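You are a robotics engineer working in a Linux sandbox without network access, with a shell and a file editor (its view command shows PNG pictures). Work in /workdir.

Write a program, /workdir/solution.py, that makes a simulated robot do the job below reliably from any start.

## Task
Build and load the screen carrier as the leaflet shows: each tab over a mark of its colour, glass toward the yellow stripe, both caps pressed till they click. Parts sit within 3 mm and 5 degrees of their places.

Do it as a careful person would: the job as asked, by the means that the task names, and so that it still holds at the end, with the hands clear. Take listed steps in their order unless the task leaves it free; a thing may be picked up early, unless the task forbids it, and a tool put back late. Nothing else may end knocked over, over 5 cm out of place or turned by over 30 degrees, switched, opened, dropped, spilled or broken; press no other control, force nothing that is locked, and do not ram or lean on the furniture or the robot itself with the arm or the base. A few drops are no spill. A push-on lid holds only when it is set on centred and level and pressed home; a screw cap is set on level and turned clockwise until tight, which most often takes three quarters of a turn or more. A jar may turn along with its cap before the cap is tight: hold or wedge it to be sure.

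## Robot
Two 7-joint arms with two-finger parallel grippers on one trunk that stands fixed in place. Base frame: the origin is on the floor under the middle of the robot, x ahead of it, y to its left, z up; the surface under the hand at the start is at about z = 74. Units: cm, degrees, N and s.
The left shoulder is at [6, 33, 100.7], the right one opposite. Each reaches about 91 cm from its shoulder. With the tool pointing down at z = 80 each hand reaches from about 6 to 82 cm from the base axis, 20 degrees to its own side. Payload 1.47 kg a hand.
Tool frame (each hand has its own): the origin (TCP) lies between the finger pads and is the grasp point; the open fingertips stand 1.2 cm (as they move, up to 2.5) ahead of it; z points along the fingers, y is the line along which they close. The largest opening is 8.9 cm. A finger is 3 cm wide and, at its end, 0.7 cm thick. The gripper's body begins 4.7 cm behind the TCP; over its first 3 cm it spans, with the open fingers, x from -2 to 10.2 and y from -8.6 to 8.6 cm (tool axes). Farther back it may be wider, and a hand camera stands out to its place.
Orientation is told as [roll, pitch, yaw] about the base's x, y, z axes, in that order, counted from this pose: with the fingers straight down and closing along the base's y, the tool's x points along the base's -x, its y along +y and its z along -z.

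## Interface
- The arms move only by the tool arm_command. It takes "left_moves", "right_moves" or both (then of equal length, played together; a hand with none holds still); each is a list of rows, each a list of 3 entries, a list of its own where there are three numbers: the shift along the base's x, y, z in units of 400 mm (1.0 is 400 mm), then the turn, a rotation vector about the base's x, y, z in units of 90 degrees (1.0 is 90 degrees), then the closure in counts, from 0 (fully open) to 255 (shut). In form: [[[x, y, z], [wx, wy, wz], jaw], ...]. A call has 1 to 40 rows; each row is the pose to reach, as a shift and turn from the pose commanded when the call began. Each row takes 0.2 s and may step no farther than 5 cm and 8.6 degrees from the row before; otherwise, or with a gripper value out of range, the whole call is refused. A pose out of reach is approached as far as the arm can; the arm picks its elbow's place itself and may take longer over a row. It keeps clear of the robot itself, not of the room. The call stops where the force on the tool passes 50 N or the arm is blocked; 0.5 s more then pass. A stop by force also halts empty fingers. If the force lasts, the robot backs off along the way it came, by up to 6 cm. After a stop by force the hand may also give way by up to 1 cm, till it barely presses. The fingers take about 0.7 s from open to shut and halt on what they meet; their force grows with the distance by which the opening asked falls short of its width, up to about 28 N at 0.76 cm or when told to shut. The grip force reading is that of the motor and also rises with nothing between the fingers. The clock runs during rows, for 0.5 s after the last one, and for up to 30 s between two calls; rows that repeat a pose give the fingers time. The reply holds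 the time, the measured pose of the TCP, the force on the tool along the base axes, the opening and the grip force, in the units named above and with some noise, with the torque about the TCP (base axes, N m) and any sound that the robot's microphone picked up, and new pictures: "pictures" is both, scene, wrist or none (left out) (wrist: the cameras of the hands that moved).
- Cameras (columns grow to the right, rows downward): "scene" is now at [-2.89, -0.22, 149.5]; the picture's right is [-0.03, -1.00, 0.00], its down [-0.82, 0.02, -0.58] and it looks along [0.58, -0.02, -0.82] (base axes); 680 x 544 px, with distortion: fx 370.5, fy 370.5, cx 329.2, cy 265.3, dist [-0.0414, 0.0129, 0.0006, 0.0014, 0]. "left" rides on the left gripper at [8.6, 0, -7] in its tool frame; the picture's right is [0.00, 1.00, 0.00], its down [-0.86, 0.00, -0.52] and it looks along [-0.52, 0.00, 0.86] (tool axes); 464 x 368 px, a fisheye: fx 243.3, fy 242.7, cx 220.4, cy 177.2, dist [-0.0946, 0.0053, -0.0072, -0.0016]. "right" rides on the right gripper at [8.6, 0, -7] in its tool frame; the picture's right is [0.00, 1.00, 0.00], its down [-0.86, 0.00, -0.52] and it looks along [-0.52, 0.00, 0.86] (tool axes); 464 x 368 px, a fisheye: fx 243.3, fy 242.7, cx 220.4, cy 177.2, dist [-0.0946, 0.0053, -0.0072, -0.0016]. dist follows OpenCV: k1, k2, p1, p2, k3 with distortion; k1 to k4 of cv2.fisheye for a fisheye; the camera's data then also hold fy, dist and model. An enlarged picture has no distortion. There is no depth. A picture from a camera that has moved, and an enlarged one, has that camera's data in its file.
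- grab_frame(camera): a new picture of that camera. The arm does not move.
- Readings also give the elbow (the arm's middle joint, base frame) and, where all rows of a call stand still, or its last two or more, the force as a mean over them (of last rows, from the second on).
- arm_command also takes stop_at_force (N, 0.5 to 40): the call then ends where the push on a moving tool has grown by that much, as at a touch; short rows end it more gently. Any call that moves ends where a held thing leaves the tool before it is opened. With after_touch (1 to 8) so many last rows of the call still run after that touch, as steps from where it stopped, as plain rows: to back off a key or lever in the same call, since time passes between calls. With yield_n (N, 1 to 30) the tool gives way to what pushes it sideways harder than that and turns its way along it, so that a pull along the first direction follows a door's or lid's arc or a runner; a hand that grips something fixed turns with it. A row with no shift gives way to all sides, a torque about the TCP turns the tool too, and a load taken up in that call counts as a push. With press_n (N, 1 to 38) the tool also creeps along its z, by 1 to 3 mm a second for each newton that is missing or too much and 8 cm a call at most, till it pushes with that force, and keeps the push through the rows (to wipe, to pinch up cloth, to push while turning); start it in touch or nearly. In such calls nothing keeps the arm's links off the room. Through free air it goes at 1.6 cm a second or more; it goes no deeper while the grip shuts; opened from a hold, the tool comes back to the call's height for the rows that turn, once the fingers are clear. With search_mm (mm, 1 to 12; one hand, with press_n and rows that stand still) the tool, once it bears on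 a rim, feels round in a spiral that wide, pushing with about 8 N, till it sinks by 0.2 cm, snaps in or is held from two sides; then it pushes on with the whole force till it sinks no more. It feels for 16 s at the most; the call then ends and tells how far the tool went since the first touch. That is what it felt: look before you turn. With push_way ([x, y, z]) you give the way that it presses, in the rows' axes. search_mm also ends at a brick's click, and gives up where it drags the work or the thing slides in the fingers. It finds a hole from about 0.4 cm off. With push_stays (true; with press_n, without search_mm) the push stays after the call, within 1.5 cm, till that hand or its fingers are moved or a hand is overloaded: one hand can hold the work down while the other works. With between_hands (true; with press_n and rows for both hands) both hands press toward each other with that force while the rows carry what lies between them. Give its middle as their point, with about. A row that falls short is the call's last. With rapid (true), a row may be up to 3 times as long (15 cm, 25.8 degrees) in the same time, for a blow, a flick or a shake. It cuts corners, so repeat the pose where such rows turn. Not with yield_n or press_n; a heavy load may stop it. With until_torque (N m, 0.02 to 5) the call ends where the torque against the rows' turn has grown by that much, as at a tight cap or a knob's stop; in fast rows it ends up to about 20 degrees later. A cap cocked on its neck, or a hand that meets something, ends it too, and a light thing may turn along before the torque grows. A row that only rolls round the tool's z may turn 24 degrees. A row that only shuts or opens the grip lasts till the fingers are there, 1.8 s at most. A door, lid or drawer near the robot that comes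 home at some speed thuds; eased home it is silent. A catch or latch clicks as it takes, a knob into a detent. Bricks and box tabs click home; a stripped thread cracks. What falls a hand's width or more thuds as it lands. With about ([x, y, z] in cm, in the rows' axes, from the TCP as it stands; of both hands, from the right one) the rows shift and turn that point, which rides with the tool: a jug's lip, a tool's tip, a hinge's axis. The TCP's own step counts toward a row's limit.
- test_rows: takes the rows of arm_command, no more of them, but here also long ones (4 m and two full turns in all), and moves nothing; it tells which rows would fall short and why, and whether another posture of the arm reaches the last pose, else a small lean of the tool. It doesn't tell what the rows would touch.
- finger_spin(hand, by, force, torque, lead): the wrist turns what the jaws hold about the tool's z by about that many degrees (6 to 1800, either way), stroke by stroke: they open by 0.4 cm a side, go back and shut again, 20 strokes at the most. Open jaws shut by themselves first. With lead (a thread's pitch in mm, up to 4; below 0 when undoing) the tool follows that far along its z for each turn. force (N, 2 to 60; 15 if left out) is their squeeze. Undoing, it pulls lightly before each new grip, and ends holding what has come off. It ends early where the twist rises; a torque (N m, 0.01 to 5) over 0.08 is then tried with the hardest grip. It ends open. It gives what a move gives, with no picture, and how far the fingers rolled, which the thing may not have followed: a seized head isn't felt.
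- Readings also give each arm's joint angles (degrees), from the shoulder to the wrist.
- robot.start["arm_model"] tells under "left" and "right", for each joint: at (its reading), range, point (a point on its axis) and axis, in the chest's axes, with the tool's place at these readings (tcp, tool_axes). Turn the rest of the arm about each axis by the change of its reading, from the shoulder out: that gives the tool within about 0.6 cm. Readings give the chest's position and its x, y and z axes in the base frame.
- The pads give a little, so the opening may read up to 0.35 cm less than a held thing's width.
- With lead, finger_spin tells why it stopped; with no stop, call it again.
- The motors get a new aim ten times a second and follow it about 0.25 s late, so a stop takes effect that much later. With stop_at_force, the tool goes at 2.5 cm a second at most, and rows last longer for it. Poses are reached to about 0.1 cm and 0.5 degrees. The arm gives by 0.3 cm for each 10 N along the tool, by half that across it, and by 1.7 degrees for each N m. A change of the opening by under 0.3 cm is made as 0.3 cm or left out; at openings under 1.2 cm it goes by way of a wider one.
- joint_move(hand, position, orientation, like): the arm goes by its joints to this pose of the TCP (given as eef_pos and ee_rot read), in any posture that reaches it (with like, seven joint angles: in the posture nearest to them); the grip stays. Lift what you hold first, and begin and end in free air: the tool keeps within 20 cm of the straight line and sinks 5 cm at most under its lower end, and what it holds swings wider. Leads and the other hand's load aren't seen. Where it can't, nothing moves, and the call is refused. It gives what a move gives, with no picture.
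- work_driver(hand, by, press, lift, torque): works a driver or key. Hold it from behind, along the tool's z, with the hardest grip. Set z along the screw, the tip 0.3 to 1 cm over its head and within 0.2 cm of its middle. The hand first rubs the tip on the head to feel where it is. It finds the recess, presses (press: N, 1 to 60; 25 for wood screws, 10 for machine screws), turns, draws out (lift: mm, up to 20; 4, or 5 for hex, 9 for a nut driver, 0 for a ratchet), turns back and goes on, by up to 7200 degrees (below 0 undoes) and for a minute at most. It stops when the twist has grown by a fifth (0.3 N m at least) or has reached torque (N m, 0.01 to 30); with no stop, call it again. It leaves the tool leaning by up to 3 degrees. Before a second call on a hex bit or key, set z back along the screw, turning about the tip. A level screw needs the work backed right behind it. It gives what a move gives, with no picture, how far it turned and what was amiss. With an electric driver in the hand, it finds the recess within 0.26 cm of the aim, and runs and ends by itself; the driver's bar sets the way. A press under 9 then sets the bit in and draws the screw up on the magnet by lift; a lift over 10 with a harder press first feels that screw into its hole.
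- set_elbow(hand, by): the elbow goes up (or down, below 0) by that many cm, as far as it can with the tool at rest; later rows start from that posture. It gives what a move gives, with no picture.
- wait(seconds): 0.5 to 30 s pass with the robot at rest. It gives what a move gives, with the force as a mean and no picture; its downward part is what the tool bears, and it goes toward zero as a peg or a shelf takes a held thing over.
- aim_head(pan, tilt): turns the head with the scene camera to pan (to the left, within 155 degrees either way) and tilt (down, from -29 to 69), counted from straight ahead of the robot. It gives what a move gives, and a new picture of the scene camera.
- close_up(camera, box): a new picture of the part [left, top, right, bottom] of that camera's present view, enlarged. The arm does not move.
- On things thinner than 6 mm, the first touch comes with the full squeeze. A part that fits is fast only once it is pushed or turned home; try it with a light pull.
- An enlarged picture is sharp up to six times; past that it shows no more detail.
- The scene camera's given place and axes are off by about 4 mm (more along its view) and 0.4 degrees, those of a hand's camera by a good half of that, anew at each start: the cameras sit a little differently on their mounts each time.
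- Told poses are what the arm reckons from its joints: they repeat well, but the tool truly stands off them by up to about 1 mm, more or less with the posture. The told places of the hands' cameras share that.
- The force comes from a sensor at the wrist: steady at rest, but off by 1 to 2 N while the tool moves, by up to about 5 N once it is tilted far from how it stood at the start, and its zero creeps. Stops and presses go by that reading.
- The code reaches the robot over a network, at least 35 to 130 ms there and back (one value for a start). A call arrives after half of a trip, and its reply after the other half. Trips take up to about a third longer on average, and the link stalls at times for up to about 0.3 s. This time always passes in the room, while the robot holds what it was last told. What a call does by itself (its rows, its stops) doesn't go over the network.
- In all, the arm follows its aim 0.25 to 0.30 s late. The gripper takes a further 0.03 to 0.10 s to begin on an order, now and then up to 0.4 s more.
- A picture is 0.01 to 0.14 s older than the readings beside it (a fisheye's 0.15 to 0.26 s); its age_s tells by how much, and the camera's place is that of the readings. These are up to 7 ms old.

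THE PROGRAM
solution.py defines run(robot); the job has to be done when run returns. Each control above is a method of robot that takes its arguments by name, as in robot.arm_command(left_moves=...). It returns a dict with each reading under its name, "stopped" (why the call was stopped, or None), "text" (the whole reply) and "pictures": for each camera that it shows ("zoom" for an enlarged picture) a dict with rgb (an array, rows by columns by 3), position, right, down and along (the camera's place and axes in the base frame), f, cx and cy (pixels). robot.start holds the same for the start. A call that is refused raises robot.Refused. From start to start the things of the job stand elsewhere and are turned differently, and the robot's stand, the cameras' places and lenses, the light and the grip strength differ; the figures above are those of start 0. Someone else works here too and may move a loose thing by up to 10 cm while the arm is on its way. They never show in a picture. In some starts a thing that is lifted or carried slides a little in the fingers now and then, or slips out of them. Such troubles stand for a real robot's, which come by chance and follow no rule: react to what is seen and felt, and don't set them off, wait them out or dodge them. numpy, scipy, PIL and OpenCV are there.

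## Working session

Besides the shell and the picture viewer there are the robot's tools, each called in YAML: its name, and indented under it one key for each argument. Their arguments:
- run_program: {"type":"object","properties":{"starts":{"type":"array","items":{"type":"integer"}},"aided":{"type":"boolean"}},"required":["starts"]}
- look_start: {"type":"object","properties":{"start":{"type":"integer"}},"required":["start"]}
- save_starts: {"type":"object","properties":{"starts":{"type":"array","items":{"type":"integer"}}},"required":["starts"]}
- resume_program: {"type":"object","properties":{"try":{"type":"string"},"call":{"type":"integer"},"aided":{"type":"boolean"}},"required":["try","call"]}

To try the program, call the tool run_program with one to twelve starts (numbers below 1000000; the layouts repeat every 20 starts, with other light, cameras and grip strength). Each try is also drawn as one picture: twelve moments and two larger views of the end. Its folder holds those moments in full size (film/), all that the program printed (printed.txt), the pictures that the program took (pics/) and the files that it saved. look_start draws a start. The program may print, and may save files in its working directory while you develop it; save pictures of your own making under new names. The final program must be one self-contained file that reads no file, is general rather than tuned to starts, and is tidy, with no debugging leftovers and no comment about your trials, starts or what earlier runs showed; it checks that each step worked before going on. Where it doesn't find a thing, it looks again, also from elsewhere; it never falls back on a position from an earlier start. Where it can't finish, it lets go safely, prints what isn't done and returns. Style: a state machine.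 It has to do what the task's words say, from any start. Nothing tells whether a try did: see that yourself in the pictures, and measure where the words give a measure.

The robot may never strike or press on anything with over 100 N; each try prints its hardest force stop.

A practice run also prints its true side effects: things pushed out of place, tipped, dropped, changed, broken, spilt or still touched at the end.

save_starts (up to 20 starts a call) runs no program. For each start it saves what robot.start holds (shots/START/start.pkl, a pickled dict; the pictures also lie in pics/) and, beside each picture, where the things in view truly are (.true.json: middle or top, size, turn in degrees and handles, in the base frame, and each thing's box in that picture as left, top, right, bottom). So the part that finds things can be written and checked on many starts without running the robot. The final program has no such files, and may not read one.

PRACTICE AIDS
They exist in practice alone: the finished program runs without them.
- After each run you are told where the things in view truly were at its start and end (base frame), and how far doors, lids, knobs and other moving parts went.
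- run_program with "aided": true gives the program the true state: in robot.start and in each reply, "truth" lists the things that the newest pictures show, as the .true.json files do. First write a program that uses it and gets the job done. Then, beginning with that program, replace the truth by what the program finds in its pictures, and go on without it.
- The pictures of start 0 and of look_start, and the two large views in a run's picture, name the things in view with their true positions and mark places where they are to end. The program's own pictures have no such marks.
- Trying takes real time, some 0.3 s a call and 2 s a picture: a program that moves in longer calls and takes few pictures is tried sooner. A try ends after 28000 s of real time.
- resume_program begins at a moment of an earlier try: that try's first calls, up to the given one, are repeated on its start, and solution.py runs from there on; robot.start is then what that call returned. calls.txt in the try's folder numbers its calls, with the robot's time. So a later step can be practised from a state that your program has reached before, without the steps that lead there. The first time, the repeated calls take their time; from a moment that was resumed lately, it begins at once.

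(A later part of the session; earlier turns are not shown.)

```bash
cd /workdir && cat src/e_plan.py src/e_rescue.py
```

```text
# ---------------------------------------------------------------- choosing grips

HOVER = 0.8
LONGEST_DRAG = 4.2
HOOK_OPENING = 6.8


def grip_pose(offset, depth, yaw, tilt):
    """The tool's pose in a part's frame, with the fingers' lowest corner that deep."""
    tips = frame(offset, 0.0, 1.5 * abs(np.sin(np.radians(tilt))) - depth, yaw, tilt)
    return tips @ frame(z=FINGERTIP) @ DOWN


def crowding(tools, opening, obstacles):
    """For each tool pose, a cost for coming near the obstacles, and a high one for meeting them."""
    hand = hand_boxes(tools, opening)
    return overlap(hand, obstacles, 0.8) + 15 * overlap(hand, obstacles, 0.1)


def tab_clash(tools, screens):
    """For each tool pose, how far the fingers would get into the margin beside a screen's tab."""
    worst = np.zeros(tools.shape[:-2])
    for screen, depth in itertools.product(screens, (0.8, -0.7)):
        x, y, _ = np.moveaxis(carry(inverse(screen.pose), tools[..., :3, 3] + depth * tools[..., :3, 2]), -1, 0)
        worst = np.maximum(worst, (3.1 - np.abs(x - screen.kind.tab)) * (np.abs(y) < 3.6))
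    return worst


@dataclass
class Plan:
    cost: float
    hand: str
    grip: np.ndarray        # the tool in the frame of the part where it waits
    seat_grip: np.ndarray   # the tool in the frame of the part's seat
    depth: float


def plan_transfer(kind, source, target, obstacles=(), screens=()):
    """The easiest way to take a part from one pose to the other without changing the grip."""
    holds = np.array([grip_pose(offset, kind.depth, yaw, tilt) for offset, yaw, tilt in kind.grips])
    holds = np.array([frame(yaw=turn) for turn in kind.turns])[:, None] @ holds
    awkward = np.array([0.035 * tilt + 0.2 * abs(offset) + 0.3 * (offset * np.cos(np.radians(yaw)) > 0)
                        for offset, yaw, tilt in kind.grips])
    taking, setting = source @ holds, target @ holds
    crowded = crowding(taking, kind.openings[0], obstacles)
    screens = [*screens, Part(kind, source)] if kind.is_screen else []
    plans = []
    for hand in SHOULDERS:
        take = crowded + 10 * tab_clash(taking, screens) ** 2 + np.maximum(strain(hand, taking), strain(hand, raised(taking, 2.0)))
        put = 10 * tab_clash(setting, screens) ** 2 + np.maximum(
            strain(hand, setting), strain(hand, raised(setting, kind.entry + HOVER)))
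        if kind is BAR:
            put[1:] = np.inf    # the fingers must come down on the side that has no tall tabs
        across = SHOULDERS[hand][1] * (source - target)[1, 3] < 0
        costs = take.min(axis=0) + put.min(axis=0) + awkward + 0.4 * across
        best = costs.argmin()
        plans.append(Plan(costs[best], hand, holds[take[:, best].argmin(), best],
                          holds[put[:, best].argmin(), best], kind.depth))
    return min(plans, key=lambda plan: plan.cost)


def plan_kind(sources, targets, things=(), screens=()):
    """Shares parts of one kind out among their seats. Returns (part, seat, plan) for each."""
    obstacles = {source: boxes_of(thing for thing in things if thing is not source) for source in sources}
    plans = [[plan_transfer(source.kind, source.pose, target.pose, obstacles[source], screens) for source in sources]
             for target in targets]
    pairs = zip(*linear_sum_assignment([[plan.cost for plan in row] for row in plans]))
    return [(sources[j], targets[i], plans[i][j]) for i, j in pairs]


def cost_of_job(base, loose, steps):
    total = 0.0
    for kind in {part.kind for part in loose}:
        seats = [Part(kind, base @ step.pose) for step in steps if step.kind is kind]
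        total += sum(plan.cost for *_, plan in plan_kind([part for part in loose if part.kind is kind], seats))
    return total


def plan_view(hand, eye, place, now, obstacles):
    """The easiest tool pose that has the hand's camera near the eye and the place well in view."""
    out = bearing(place - SHOULDERS[hand])
    tools = np.array([frame(*(eye - back * direction(out)), out, -tilt, side) @ frame(yaw=roll) @ DOWN @ frame(*-CAMERA)
                      for back in (0, 4, 8, 12, 16) for tilt in (0, 15, 30) for side in (-15, 0, 15)
                      for roll in range(60, 301, 30)])
    x, y, z = ((inverse(tools) @ [*place, 1.0])[:, :3] - CAMERA).T
    askew = (np.degrees(np.arctan2(x, z)) + 17.0) ** 2 / 100 + np.degrees(np.arctan2(y, z)) ** 2 / 600
    moved = np.linalg.norm(tools[:, :3, :3] @ CAMERA + tools[:, :3, 3] - eye, axis=1)
    turned = Rotation.from_matrix(tools[:, :3, :3] @ now[:3, :3].T).magnitude()
    costs = strain(hand, tools) + askew + 0.25 * moved + 0.3 * turned + crowding(tools, FULL_OPENING, obstacles)
    return tools[costs.argmin()]


def plan_press(cap, hand, now):
    """The hand and its pose for pressing on the middle of a cap, with the shut fingers' ends or their edge."""
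    tools = np.array([frame(*cap[:3, 3], yaw, tilt) @ DOWN @ frame(1.2 * np.sign(tilt), 0.0, -FINGERTIP)
                      for yaw in range(0, 360, 15) for tilt in (0, 10, -10, 20, -20, 30, -30)])
    effort = 8 * (1 + tools[:, 2, 2]) + 0.2 * Rotation.from_matrix(tools[:, :3, :3] @ now[:3, :3].T).magnitude()
    costs = {each: strain(each, tools) + strain(each, raised(tools, 1.5)) + effort + (each != hand) for each in SHOULDERS}
    hand = min(costs, key=lambda each: costs[each].min())
    return hand, tools[costs[hand].argmin()]


def plan_slide(picture, base, loose, steps):
    """The shift of the base toward the robot that makes the job easiest; it may be none."""
    def cost(shift):
        return cost_of_job(shifted(base, shift + (0.7, 0.0, 0.0)), loose, steps)

    options = [(cost(np.zeros(3)), np.zeros(3))]
    for lean in (-20, -10, 0, 10, 20):
        way = -direction(heading(far_edge(base)) + lean)
        for length in range(room_to_slide(picture, base, way), 2, -2):
            effort = 3.0 + 0.25 * length + abs(lean) / 30
            if effort < min(total for total, _ in options):
                options.append((effort + cost(length * way), length * way))
    return min(options, key=lambda option: option[0])[1]


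def plan_hook(base, slide, obstacles):
    """The hand and its poses for drawing the base along by its far edge.

    The hand leans less as it comes nearer, and rolls about the line on which it touches.
    """
    edge, way = far_edge(base), unit(slide)
    along = -np.linalg.norm((edge - base)[:3, 3]) * (way @ edge[:3, 1]) / abs(way @ edge[:3, 0])
    touch = edge @ frame(0.7, np.clip(along, -5.0, 5.0), BASE_SIZE[2])
    lengths = np.linspace(0.0, np.linalg.norm(slide) + 1.0, int(np.linalg.norm(slide) / 1.5) + 2)
    tilts = np.array([np.linspace(first, last, len(lengths))
                      for first in range(10, 46, 5) for last in range(5, first + 1, 5)])
    hooks = np.array([[shifted(touch, way * length) @ frame(yaw=180.0, pitch=tilt) @ DOWN @ frame(1.5, 0.0, -0.6)
                       for length, tilt in zip(lengths, row)] for row in tilts])
    awkward = crowding(hooks, HOOK_OPENING, obstacles) + 0.03 * tilts
    costs = {hand: (strain(hand, hooks) + awkward).sum(axis=1) + 0.05 * np.ptp(tilts, axis=1) for hand in SHOULDERS}
    hand = min(costs, key=lambda hand: costs[hand].min())
    return hand, hooks[costs[hand].argmin()]


def plan_drag(holder, screens):
    """The shift of the holder that brings its farthest screen within reach; it may be none."""
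    def excess(lift):
        return max(min(posture(hand, raised(screen.pose @ grip_pose(0.0, screen.kind.depth, 0, 0), lift))[0]
                       for hand in SHOULDERS) for screen in screens) - STRETCH

    length = min(LONGEST_DRAG, excess(9.2) + 1.0) * (excess(2.0) > -0.8)
    return -np.sign(holder[0, 1]) * holder[:3, 1] * length


def plan_drag_grip(screens):
    """The nearest screen, and a deep grip on its middle."""
    screen = min(screens, key=lambda screen: screen.pose[0, 3])
    holds = [grip_pose(0.0, 3.5, yaw, 0) for yaw in (0, 180)]
    plans = [Plan(strain(hand, screen.pose @ hold), hand, hold, hold, 3.5) for hand in SHOULDERS for hold in holds]
    return screen, min(plans, key=lambda plan: plan.cost)


def far_edge(base):
    """The middle of the base's far edge, as a pose whose x points away from the robot."""
    turn = 90 * round(-heading(base) / 90)
    return base @ frame(yaw=turn) @ frame(BASE_SIZE[turn // 90 % 2] / 2)


def room_to_slide(picture, base, way):
    """How far the base can slide this way before it meets something or the table's edge."""
    length, width, _ = BASE_SIZE
    rim = carry(base, outline(rectangle(0, 0, 0, length + 0.6, width + 0.6), "any", spacing=1.0)[:, :3])
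    for step in range(1, 25):
        points = rim + step * way
        outside = np.any(np.abs(carry(inverse(base), points)[:, :2]) > BASE_SIZE[:2] / 2 + 1.2, axis=1)
        outside &= (points - base[:3, 3]) @ way > 0
        if np.sum(lookup(picture.tint("table"), picture.project(points)[None])[0, outside] < 0.3) > 1:
            return step - 1
    return 24


def slanted(seat, kind, spacing, steps):
    """Poses over a seat, each by a shift along the part and the lifts of two points at its foot."""
    height = kind.size[2]
    return [seat @ frame(shift, 0.0, (front + back) / 2 - height, pitch=np.degrees((back - front) / spacing))
            @ frame(z=height) for shift, front, back in steps]


def panel_way(seat):
    """A panel's front end goes into the groove first, and along it to its end."""
    return slanted(seat, PANEL, PANEL.size[0],
                   [(-0.4, 1.8, 2.6), (-0.4, 0.55, 1.45), (0.2, 0.55, 1.45), (0.2, 0.55, 0.55), (0, 0.4, 0.4), (0, 0, 0)])


def rail_way(seat, front, back):
    """A rail's way onto two panels whose tops stand off their places by so much along it.

    Its front notch takes one panel and pushes it over, till the other notch is above the second.
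    """
    return slanted(seat, RAIL, 2 * GROOVE,
                   [(front, 2.0, 3.0), (front, 0.75, 1.75), (back, 0.75, 1.75), (back, 0.75, 0.75), (0, 0.7, 0.7), (0, 0, 0)])


def screen_way(seat, kind):
    """A screen's front corner goes into its slot first and up to the wall, which leaves all the play to the other."""
    return slanted(seat, kind, kind.size[0],
                   [(-0.2, 6.2, 7.2), (-0.2, 4.5, 5.5), (0.3, 4.5, 5.5), (0.3, 4.5, 4.5), (0, 4.0, 4.0), (0, 0, 0)])


# ---------------------------------------------------------------- grips on a part that lies or is held any way round

HANDOVER = 6.0
MEETING_HEIGHT = TABLE + 32.0


@dataclass
class Grips:
    """Grips on one part, or a single one."""
    tools: np.ndarray       # the tool's pose in the part's frame as the fingers close
    holds: np.ndarray       # the same once they have turned the part square to them
    spans: np.ndarray       # what lies between the fingers
    openings: np.ndarray
    costs: np.ndarray

    def __getitem__(self, picks):
        return Grips(*(each[picks] for each in vars(self).values()))

    def best(self, costs, count):
        """The cheapest, with these costs added."""
        return replace(self, costs=self.costs + costs)[np.argsort(self.costs + costs)[:count]]

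    def sweep(self, pose, backs):
        """The hand's boxes on its way in to each grip."""
        return [each for back in backs for each in hand_boxes(pose @ self.tools @ frame(z=-back), self.openings)]


def usual_grips(kind):
    return np.array([frame(yaw=turn) @ grip_pose(offset, kind.depth, yaw, tilt)
                     for offset, yaw, tilt in kind.grips for turn in kind.turns])


@cache
def all_grips(kind):
    """Across the faces from all round the rim, even a little askew, and across the edges from either side."""
    length, width, height = kind.size
    along = np.linspace(-1, 1, 9) * max(0.0, length / 2 - 1.5)
    up = np.linspace(-1, 1, 3) * max(0.0, height / 2 - 1.2)
    rims = [(frame(), along), (frame(z=-height, pitch=180.0), along),
            *((frame(end * length / 2, 0.0, -height / 2, pitch=90.0 * end), up) for end in (-1, 1))]
    rows = [(tool, tool, width, width + 1.3, 0.0) for tool in usual_grips(kind)]
    for (rim, offsets), depth, yaw, tilt, askew in itertools.product(
            rims, {kind.depth, min(kind.depth, 1.3)}, (0, 180), range(-60, 61, 20), (-25, 0, 25)):
        opening = width + 1.3 + depth * np.tan(np.radians(abs(askew)))
        cost = 1.5 * (1 - depth / kind.depth) + abs(tilt) / 50 + abs(askew) / 15
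        for offset in np.unique(offsets):
            hold = grip_pose(offset, depth, yaw, tilt)
            tool = frame(z=-depth / 2, roll=askew) @ frame(z=depth / 2) @ hold
            rows.append((rim @ tool, rim @ hold, width, opening, cost + 0.1 * abs(offset)))
    for side, beyond, yaw, tilt, offset in itertools.product(
            (-90, 90), (-0.05, 0.8), (0, 180), range(-30, 31, 15), np.unique(along)):
        face = frame(z=-height / 2, roll=side) @ frame(z=width / 2)
        tool = face @ grip_pose(offset, width + beyond, yaw, tilt) @ frame(z=FINGERTIP - fingertip(height))
        rows.append((tool, tool, height, height + 1.4, 1.0 - beyond + abs(tilt) / 10 + 0.1 * abs(offset)))
    grips = Grips(*map(np.array, zip(*rows)))
    return grips[overlap(grips.sweep(np.eye(4), [0.0]), boxes_of([Part(kind, np.eye(4))]), 0.1) == 0]


def other(hand):
    return next(each for each in SHOULDERS if each != hand)


@dataclass
class Goal:
    """A seat to be filled, and the boxes of what stands round it."""
    kind: Kind
    pose: np.ndarray
    obstacles: list

    def directly(self, hand, holds):
        """The cost of setting the part in from each of these holds."""
        kind, tools = self.kind, self.pose @ holds
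        tilt = np.degrees(np.arccos(np.clip(-holds[:, 2, 2], -1, 1)))
        offset = np.abs((holds @ (0.0, 0.0, 1.5, 1.0))[:, 0])
        unfit = (np.abs(holds[:, 1, 1]) < 0.85) | (tilt > 42.0) | (offset > 0.35 * kind.size[0])
        clash, usual = (overlap(hand_boxes(each, kind.openings[1]), self.obstacles)
                        for each in (tools, self.pose @ usual_grips(kind)[:1]))
        return (np.maximum(strain(hand, tools), strain(hand, raised(tools, kind.entry + HOVER)))
                + IMPOSSIBLE * unfit + 15 * np.maximum(0.0, clash - usual) ** 2 + tilt / 20 + (offset / kind.size[0] * 6) ** 2)

    @property
    def least_cost(self):
        return min(self.directly(hand, usual_grips(self.kind)).min() for hand in SHOULDERS)

    def outlook(self, hand, grips):
        """The cost of getting the part in from each of these grips, directly or by way of the other hand."""
        options = [self.directly(hand, frame(yaw=turn) @ grips.holds) for turn in self.kind.turns]
        takers = usual_grips(self.kind)
        costs = self.directly(other(hand), takers)
        for k, turn in itertools.product(np.argsort(costs)[:8], self.kind.turns):
            taker = hand_boxes(frame(yaw=turn) @ takers[k], self.kind.size[1] + 2.0)
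            options.append(HANDOVER + costs[k] + 5 * overlap(hand_boxes(grips.holds, grips.openings), taker, 1.0))
        return np.minimum(np.min(options, axis=0), 3 * HANDOVER)


def plan_salvage(goal, pose, obstacles, tried):
    """The hand and the grip with which to take up a part that lies in this pose."""
    grips, options = all_grips(goal.kind), []
    for hand in SHOULDERS:
        tools = pose @ grips.tools
        costs = np.maximum(strain(hand, tools), strain(hand, tools @ frame(z=-5.0))) + 3 * (1 + tools[:, 2, 2]) ** 2
        costs += sum(8.0 * (np.abs(tools - tool).max(axis=(1, 2)) < 1.0) for tool in tried)
        near = grips.best(costs, 900)
        near = near.best(6 * overlap(near.sweep(pose, (0.0, 2.0, 5.0)), obstacles, 0.25), 200)
        descent = near.sweep(raised(pose, 3.0), [5.0]) + near.sweep(raised(pose, 7.0), [5.0])
        near = near.best(6 * overlap(descent, obstacles + boxes_of([Part(goal.kind, pose)]), 0.5), 100)
        options.append((hand, near.best(goal.outlook(hand, near), 1)[0]))
    return min(options, key=lambda option: option[1].costs)


def ways_out(load, tool, span, obstacles):
    """Directions in which to draw a part from where it lies, the freest first."""
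    leans = [direction(angle) * lean + (0.0, 0.0, 1.0) for angle in range(0, 360, 45) for lean in (0.5, 1.5)]
    ways = unit([(0.0, 0.0, 1.0), -tool[:3, 2], (tool @ load.pose)[:3, 2], *leans])
    ways = ways[ways[:, 2] > 0.2]
    tools = np.array([[shifted(tool, way * length) for way in ways] for length in (0.7, 1.5, 3.0, 5.0, 7.0)])
    costs = sum(overlap(boxes_of([load], each) + hand_boxes(each, span), obstacles, 0.2) for each in tools)
    return ways[np.argsort(costs + 1.0 - ways[:, 2])]


def plan_handover(goal, hand, load, span):
    """The grip by which the other hand takes the part over, and the part's pose in the air for that."""
    giver, taker = inverse(load.pose), other(hand)
    grips = all_grips(goal.kind)
    grips = grips[(np.abs(grips.tools[:, 1, 1]) > 0.99) & (grips.costs < 2.0)]
    grips.openings = grips.spans + 2.0
    clash = overlap(grips.sweep(np.eye(4), (0.0, 4.0, 9.0)), hand_boxes(giver, min(FULL_OPENING, span + 2.0)), 1.0)
    grips = grips.best(5 * clash, 400)
    grips = grips.best(goal.outlook(taker, grips), 10)
    turns = Rotation.random(2500, random_state=0).as_matrix()
    poses = np.concatenate([stacked(turns, (x, 0.0, MEETING_HEIGHT)) for x in (44.0, 54.0)])

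    def awkward(hand, tools):
        inward = unit((0.2, -np.sign(SHOULDERS[hand][1]), -0.9))
        return strain(hand, tools) + strain(hand, tools @ frame(z=-12.0)) + 6 * (1 - tools[:, :3, 2] @ inward) ** 2

    costs = [cost + awkward(taker, poses @ tool) for tool, cost in zip(grips.tools, grips.costs)]
    costs = np.array(costs) + awkward(hand, poses @ giver)
    grip, pose = np.unravel_index(costs.argmin(), costs.shape)
    return replace(grips[grip], costs=costs.min()), poses[pose]


def plan_set_down(hand, load, tools, things):
    """The easiest of the tool's attitudes and a free spot for it, with the load just over the table."""
    row = np.median([thing.pose[0, 3] for thing in things if thing.kind in (BASE, HOLDER, RACK)])
    spots = [(row + x, y, 0.0) for x in np.arange(-6.0, 10.0, 3.0) for y in np.arange(-54.0, 55.0, 3.0)]
    tools = [raised(tool, TABLE + 0.3 - corners_of(boxes_of([load], tool))[:, 2].min()) for tool in tools]
    tools = np.array([shifted(tool, spot - tool[:3, 3] * (1, 1, 0)) for tool in tools for spot in spots])
    clash = overlap(boxes_of([load], tools) + hand_boxes(tools, 4.0), boxes_of(things), 2.5)
    return tools[np.argmin(strain(hand, tools) + clash + 0.02 * np.abs(tools[:, 1, 3]))]
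```

```bash
cd /workdir && cat src/f_bench.py src/f_fallen.py
```

```text
# ---------------------------------------------------------------- what is where

LEVEL = (0.5, 0.5, 0.0, 3.0, 0.0, 0.0)
FROM_AFAR = (1.0, 1.0, 1.0, 3.0, 0.3, 0.3)
TABLE_MIDDLE, TABLE_REACH = np.array([62.0, 0.0, TABLE]), (38.0, 68.0)
SURE = 0.5


def look_for(picture, patches, edges, guess, reach, turns, freedom=LEVEL, cell=0.2, least=0.35):
    """Searches round the guess by colour, then fits the edges. Returns None if they don't agree."""
    for _, pose in search(picture, patches, guess[:3, 3], reach, heading(guess) + np.array(turns), cell, least=least):
        sight = fit([picture], edges, pose, freedom, 3 * cell)
        if sight.support > SURE:
            return sight
    return None


def see_load(picture, kind, tool, held):
    """The part's pose in the tool's frame, for it may have slid down or turned between the fingers."""
    if kind.is_screen or kind is CAP:
        return held
    pinch = inverse(held) @ frame(z=1.5)
    guesses = [tool @ held @ pinch @ frame(pitch=pitch) @ inverse(pinch) @ frame(z=-slid)
               for slid in (0.0, 0.6, 1.2) for pitch in (0.0, -4.0, 4.0) if slid or not pitch]
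    sights = [fit([picture], kind.edges, guess, (0.2, 0.05, 0.4, 0.3, 3.0, 0.0), 0.3) for guess in guesses]
    best = max(sights, key=lambda sight: sight.support + 0.1 * (sight is sights[0]))
    return inverse(tool) @ best.pose if best.support > SURE else held


class Bench:
    """What is known of the things on the table, and how pictures bring it up to date."""

    def __init__(self):
        self.todo, self.built, self.loose = leaflet_steps(), [], []
        self.base = self.holder = self.rack = self.leaflet = None
        self.vacant = []    # parts that a closer look did not bear out

    def carrier(self):
        return [Part(BASE, np.eye(4)), *self.built]

    @property
    def panels_lean(self):
        """They do so in their grooves till a rail holds them."""
        return not any(part.kind is RAIL for part in self.built)

    def screens(self):
        return [part for part in self.loose if part.kind.is_screen]

    def standing_screens(self):
        """Those in the holder and those in the carrier."""
        return self.screens() + [Part(part.kind, self.base @ part.pose) for part in self.built if part.kind.is_screen]

    def missing(self, kind):
        return sum(step.kind is kind for step in self.todo) - sum(part.kind is kind for part in self.loose)

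    def fixtures(self):
        known = ((HOLDER, self.holder), (RACK, self.rack), (LEAFLET, self.leaflet))
        return ([Part(part.kind, self.base @ part.pose) for part in self.carrier()]
                + [Part(kind, pose) for kind, pose in known if pose is not None])

    def obstacles(self):
        return boxes_of(self.fixtures())

    def surroundings(self, part):
        """Everything that is known, but for this part."""
        return [Part(GROUND, np.eye(4)), *self.fixtures(), *(each for each in self.loose if each is not part)]

    def goal(self, seat):
        return Goal(seat.kind, self.base @ seat.pose, boxes_of(self.carrier(), self.base))

    def fill(self, seat, part):
        self.loose.remove(part)
        self.todo.remove(seat)
        self.built.append(seat)

    def forget(self, part):
        self.loose.remove(part)
        self.vacant.append(part)

    def find_base(self, picture, guess, reach, turns, cell=0.4):
        frame_parts = [part for part in self.carrier() if part.kind in (BASE, PANEL, RAIL)]
        for _, pose in search(picture, patches_of(frame_parts), guess[:3, 3], reach,
                              heading(guess) + np.array(turns), cell, least=0.2):
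            return self.follow_base(picture, pose) or self.follow_base(picture, pose, FROM_AFAR)
        return False

    def follow_base(self, picture, guess, freedom=LEVEL):
        """Refines the carrier's pose from a picture that shows it close to the guess."""
        rigid = [part for part in self.carrier() if part.kind in (BASE, PANEL, RAIL)]
        rigid = rigid[:1] if self.panels_lean else rigid
        sight = fit([picture.behind(boxes_of(self.built, guess))], edges_of(rigid), guess, freedom, 0.5)
        if sight.support > SURE:
            self.base = levelled(sight.pose, TABLE)
        return sight.support > SURE

    def place_holder(self, pose):
        for screen in self.screens():
            screen.pose = pose @ inverse(self.holder) @ screen.pose
        self.holder = pose

    def stock(self):
        return [Part(screen.kind, inverse(self.holder) @ screen.pose) for screen in self.screens()]

    def find_holder(self, picture):
        rim = [each for each in HOLDER.patches if each[0] == "table"]
        patches = HOLDER.patches if self.holder is None else rim + patches_of(self.stock())
        for _, pose in search(picture, patches, TABLE_MIDDLE, TABLE_REACH, np.arange(0, 360, 2), 0.3, 4, (8, 8), 0.1):
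            if distance(pose, self.base) > 16:
                self.holder = pose
                self.loose = [part for part in self.loose if not part.kind.is_screen]
                self.loose += [Part(part.kind, pose @ part.pose) for part in screens_in_holder(picture, pose)]
                return

    def take_stock(self, picture):
        """Looks for those things whose places are not known."""
        picture = picture.behind(boxes_of(self.built, self.base))
        if self.leaflet is None:
            for _, pose in search(picture, LEAFLET.patches, (self.base[0, 3] + 28, 0.0, TABLE), (16, 30),
                                  np.arange(-30, 31, 2), 0.4, least=0.55):
                self.leaflet = pose @ frame(x=-1.5) @ LEAFLET_LEAN
        if any(self.missing(kind) for kind in SCREENS.values()):
            self.find_holder(picture)
        for kind in filter(self.missing, (PANEL, RAIL, BAR, CAP)):
            for _, pose in search(picture, kind.patches, TABLE_MIDDLE + (0, 0, kind.rest), TABLE_REACH, kind.headings,
                                  min(0.3, kind.size[0] / 11), 6, (kind.size[0], 2.5), kind.least):
                known = [part.pose for part in self.loose + self.vacant if part.kind is kind]
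                if self.missing(kind) > 0 and all(distance(pose, each) > 2.0 for each in known):
                    self.loose.append(Part(kind, pose))
        racked = [part.pose for part in self.loose if part.kind in (PANEL, RAIL)]
        if self.rack is None and len(racked) == 4:
            self.rack = frame(*np.mean(racked, axis=0)[:2, 3], TABLE, heading(racked[-1]))

    def follow_part(self, picture, part):
        """Refines a loose part's pose from close by. Tells whether it is still there."""
        kind = part.kind
        turns, leeway = ([0], 0.0) if kind is CAP else (range(-14, 15), 2.0)
        sights = [look_for(picture, kind.patches, kind.edges, part.pose @ frame(yaw=turn), 3.2, turns,
                           (0.5, 0.5, 0, leeway, 0, 0), 0.1, 0.6) for turn in (0, 180)[:1 + (kind is PANEL)]]
        if any(sights):
            part.pose = max(filter(None, sights), key=lambda sight: sight.support).pose
        return any(sights)

    def follow_screen(self, picture, screen):
        """Refines the poses of the holder and of a screen in it.

        Returns how far the screen's top leans off its slot, or None if they are not there.
        """
        stock = self.stock()
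        yaw = heading(along_lines(picture, raised(self.holder, 5.0), 16.0, 21.0, np.arange(-5, 5.1, 0.25)))
        for _, pose in search(picture, patches_of(stock), self.holder[:3, 3], 1.4, [yaw], 0.1):
            holder = fit([picture.behind(boxes_of(stock, pose))], edges_of([Part(HOLDER, np.eye(4)), *stock]),
                         pose, (0.5, 0.5, 0, 0, 0, 0), 0.6)
            if holder.support > SURE / 2:
                self.place_holder(holder.pose)
                tab = fit([picture], screen.kind.edges, screen.pose, (0.3, 0.6, 0, 0, 0, 0), 0.7)
                if tab.support > SURE:
                    along, across, _ = (inverse(screen.pose) @ tab.pose)[:3, 3]
                    screen.pose = screen.pose @ frame(x=along)
                    return 0.85 * across * screen.pose[:3, 1]
        return None

    def see_panel(self, picture, seat):
        """The best fit of a panel that stands in its groove and may lean."""
        return max((fit([picture], PANEL.edges, self.base @ seat.pose @ frame(y=lean), (0.15, 0.3, 0, 0.3, 0, 0), 0.25)
                    for lean in (0.0, 0.3, 0.6)), key=lambda sight: sight.support * sight.visible)

    def sits(self, picture, seat):
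        """Whether the picture shows the part down in its seat."""
        self.follow_base(picture.behind(boxes_of([seat], self.base)), self.base)
        picture, target = picture.behind(boxes_of(self.built, self.base)), self.base @ seat.pose
        if seat.kind is PANEL:
            target = self.see_panel(picture, seat).pose
        sight = fit([picture], seat.kind.edges, target, (0.2, 0.1, 0.3, 0.3, 1.0, 0.0), 0.4)
        _, _, height, _, pitch, _ = unframe(inverse(target) @ sight.pose)
        return sight.support > SURE and abs(height) < 0.65 and abs(pitch) < 2.5

    def is_seated(self, pose, seat):
        """Whether a part in this pose is in its seat."""
        kind, play = seat.kind, 0.5 + 0.4 * (seat.kind is PANEL)
        ends = np.array([(-0.5, 0.0, 0.0), (0.5, 0.0, 0.0)]) * kind.size[0]
        offsets = [inverse(self.base @ seat.pose) @ pose @ frame(yaw=turn) for turn in kind.turns]
        return any(norm(carry(offset, ends) - ends).max() < play and offset[2, 2] > 0.98 for offset in offsets)

    def way_in(self, picture, seat):
        """The poses by which a part goes from above its seat into it, as the picture shows the carrier."""
        kind, target = seat.kind, self.base @ seat.pose
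        if kind is RAIL and self.panels_lean:
            front, back = ((self.see_panel(picture, panel).pose - self.base @ panel.pose)[:3, 3] @ target[:3, 0]
                           for panel in sorted(self.built[:2], key=lambda panel: -panel.pose[1, 3]))
            return rail_way(target, *np.clip((0.85 * front, 1.15 * back), -0.52, 0.52))
        if kind is PANEL:
            return panel_way(target)
        if kind.is_screen:
            return screen_way(target, kind)
        if kind in (BAR, CAP):
            hidden = picture.behind(boxes_of(self.built, self.base))
            far, near = (fit([hidden], RAIL.edges, self.base @ rail.pose, (0.1, 0.1, 0, 0.3, 0, 0), 0.3).pose[:3, 3]
                         for rail in self.built[2:4])
            place = (far + near) / 2 + (far - near) * seat.pose[0, 3] / (2 * PIN_SPACING)
            target = frame(*place[:2], target[2, 3], bearing(far - near))
        return [raised(target, kind.entry + HOVER), target]


# ---------------------------------------------------------------- finding a part that has fallen

ANY_WAY = (0.5, 0.5, 0.5, 3.0, 3.0, 6.0)


def telling(skin):
    """The skin with its areas weighted: a small patch of a strong colour tells more than a dull face."""
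    skin = skin.copy()
    for tint in np.unique(skin[:, 7]):
        own = skin[:, 7] == tint
        skin[own, 6] *= (1.0 if tint < len(HUES) else 0.35) / np.sqrt(skin[own, 6].sum())
    return skin


def thinned(skin, count, random):
    picks = random.choice(len(skin), count, p=skin[:, 6] / skin[:, 6].sum())
    return np.c_[skin[picks, :6], np.full(count, skin[:, 6].sum() / count), skin[picks, 7]]


def hot_spots(clues, tint, near, reach):
    """The points in space that several pictures show in this colour though nothing known is there."""
    axes = [np.arange(near[k] - reach, near[k] + reach, 0.6) for k in (0, 1)] + [np.arange(0.2, 15, 0.6) + TABLE]
    grid = np.stack(np.meshgrid(*axes), -1).reshape(-1, 3)
    votes = sum(each.gain(grid, tint) for each in clues)
    return grid[votes > max(0.7, 0.6 * votes.max())]


def about(pivots, turns):
    return stacked(turns, pivots - (turns @ pivots[..., None])[..., 0])


def agreement(clues, kind, poses, count, strictness, random):
    """How well the pictures bear out each pose, judged by so many samples of the part's skin and edges."""
    patches, edges = thinned(telling(kind.skin), count, random), random.choice(kind.contour, count)
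    return sum(each.colours(poses, patches, strictness) + 0.03 * len(kind.contour) * each.lines(poses, edges)
               for each in clues)


def candidates(clues, kind, expected, reach, random):
    """Poses that explain the new colours in the pictures, found by trial and improvement."""
    skin, quarter_turns = kind.skin, Rotation.create_group("O").as_matrix()
    marks = skin[skin[:, 7] == skin[-1, 7], :3]
    poses = list(expected)
    for tint in {skin[-1, 7], skin[:, 7].min()}:
        spots = hot_spots(clues, int(tint), expected[0][:3, 3], reach)
        if len(spots):
            tumbles = Rotation.from_euler("xyz", random.normal(0, (100, 30, 35), (8000, 3)), degrees=True)
            turns = expected[0][:3, :3] @ tumbles.as_matrix()
            points = random.choice(skin[skin[:, 7] == tint, :3], len(turns))
            seeds = stacked(turns, random.choice(spots, len(turns)) - (turns @ points[..., None])[..., 0])
            poses += list(seeds[np.argsort(-agreement(clues, kind, seeds, 60, 0.2, random))[:40 if tint == skin[-1, 7] else 15]])
    for progress in np.linspace(0.0, 1.0, 24):
        count = 1500 // len(poses)
        sizes = 0.1 ** progress * random.uniform(0.0, 1.0, (len(poses) * count, 1))
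        sizes[::count] = 0.0
        turns = Rotation.from_rotvec(random.normal(0, (30, 15, 15), (len(sizes), 3)) * sizes, degrees=True)
        moves = about(random.choice(marks, len(sizes)), turns.as_matrix())
        moves[:, :3, 3] += random.normal(0, 1.0, (len(sizes), 3)) * sizes
        moves[1::count] = about(marks.mean(axis=0), random.choice(quarter_turns, len(poses)))
        trials = np.repeat(poses, count, axis=0) @ moves
        scores = agreement(clues, kind, trials, int(100 + 150 * progress), 0.2 + 0.5 * progress, random)
        scores, trials = scores.reshape(-1, count), trials.reshape(-1, count, 4, 4)
        poses, scores = trials[np.arange(len(poses)), scores.argmax(axis=1)], scores.max(axis=1)
        poses = distinct(poses[np.argsort(-scores)], kind, 0.8)[:int(60 - 50 * progress)]
    return poses


def mismatch(kind, one, other):
    """How far a part's corners lie apart between two poses, at the most."""
    return norm(corners_of([(one, *kind.boxes[0])]) - corners_of([(other, *kind.boxes[0])])).max()


def distinct(poses, kind, apart):
    kept = []
    for pose in poses:
        if all(mismatch(kind, pose, other) > apart for other in kept):
            kept.append(pose)
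    return kept


def flipped(kind, pose):
    """The poses in which a part fills the same room."""
    middle = frame(z=-kind.size[2] / 2)
    return [pose @ middle @ frame(0, 0, 0, *turn) @ inverse(middle) for turn in np.eye(4, 3, -1) * 180]


def merit_of(sight):
    return (sight.support - 0.4) * sight.visible / 25


def turn_between(one, other):
    return np.degrees(Rotation.from_matrix(one[:3, :3].T @ other[:3, :3]).magnitude())


def see_body(pictures, kind, guess, freedom):
    """Fits all of a part's edges, first loosely and then closely."""
    for reach in (0.6, 0.3):
        hidden = [picture.behind(boxes_of([Part(kind, guess)])) for picture in pictures]
        sight = fit(hidden, kind.contour, guess, 2 * reach * np.array(freedom), reach)
        guess = sight.pose
    return sight


def locate(pictures, kind, expected, things, random, reach=24.0):
    """The likeliest fit of a part that is none of the known things, or None.

    expected holds poses that it may have, the one in which it was last seen first.
    """
    clues = [Clues(picture, blocks_of(things)) for picture in pictures]
    pictures = [picture.behind(boxes_of(things)) for picture in pictures]

    def likeliest(guesses):
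        sights = [see_body(pictures, kind, guess, ANY_WAY) for guess in guesses]
        twins = [pose for thing in things if thing.kind is kind for pose in flipped(kind, thing.pose)]
        sights = [sight for sight in sights if all(mismatch(kind, sight.pose, twin) > 1.2 for twin in twins)]
        return max(sights, default=None, key=lambda sight: (
            merit_of(sight) - turn_between(sight.pose, expected[0]) / 150
            + sum(each.colours(sight.pose[None], telling(kind.skin), 0.5)[0] for each in clues)))

    sight = likeliest(candidates(clues, kind, expected, reach, random) + expected)
    return likeliest(flipped(kind, sight.pose)) if sight and kind in (PANEL, RAIL, BAR) else sight


def laid_flat(kind, pose):
    """A part that lies on its side within its own thickness is taken to lie quite so."""
    _, width, height = kind.size
    lean = (np.degrees(np.arctan2(pose[2, 2], pose[2, 1])) + 90.0) % 180.0 - 90.0
    middle = frame(z=-height / 2)
    return pose @ middle @ frame(roll=lean) @ inverse(middle) if abs(np.radians(lean)) * height < width < height else pose


def pinched(kind, held, span):
    """The pose nearest to this one in the tool's frame at which fingers that close on the span hold the part."""
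    middle = frame(z=-kind.size[2] / 2)
    centre = held @ middle
    across = centre[:3, 1 if span == kind.size[1] else 2]
    turn = Rotation.align_vectors([(0.0, np.sign(across[1]), 0.0)], [across])[0].as_matrix()
    centre = about(np.array([0.0, 0.0, 1.0]), turn[None])[0] @ centre
    centre[1, 3] = 0.0
    return centre @ inverse(middle)


def see_in_hand(picture, load, tool, span, things):
    """The fit, in the tool's frame, of a part that may have slid and turned between the fingers; for each flip."""
    kind, hand = load.kind, hand_boxes(tool, span)
    clues = Clues(picture, blocks_of(things) + [(pose, "black", low, high) for pose, low, high in hand])
    shifts = np.array(list(itertools.product(np.arange(-2.4, 2.5, 0.4), np.arange(-2.4, 2.5, 0.4), range(-30, 31, 3))))
    slides = np.array([frame(x, 0.0, z + 1.5, pitch=pitch) @ frame(z=-1.5) for x, z, pitch in shifts])
    random = np.random.default_rng(0)
    best = slides[agreement([clues], kind, tool @ slides @ load.pose, 200, 0.7, random).argmax()] @ load.pose
    sights = []
    for pose in flipped(kind, best)[:4 if kind in (PANEL, RAIL) else 1]:
        for reach in (0.6, 0.3):
            hidden = picture.behind(hand + boxes_of([Part(kind, pose)], tool))
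            sight = fit([hidden], moved_edges(kind.contour, pose), tool, (0.5, 0.05, 0.5, 0.3, 3.0, 0.3), reach)
            sight.pose = pose = inverse(tool) @ sight.pose @ pose
        sights.append(sight)
    return sights
```

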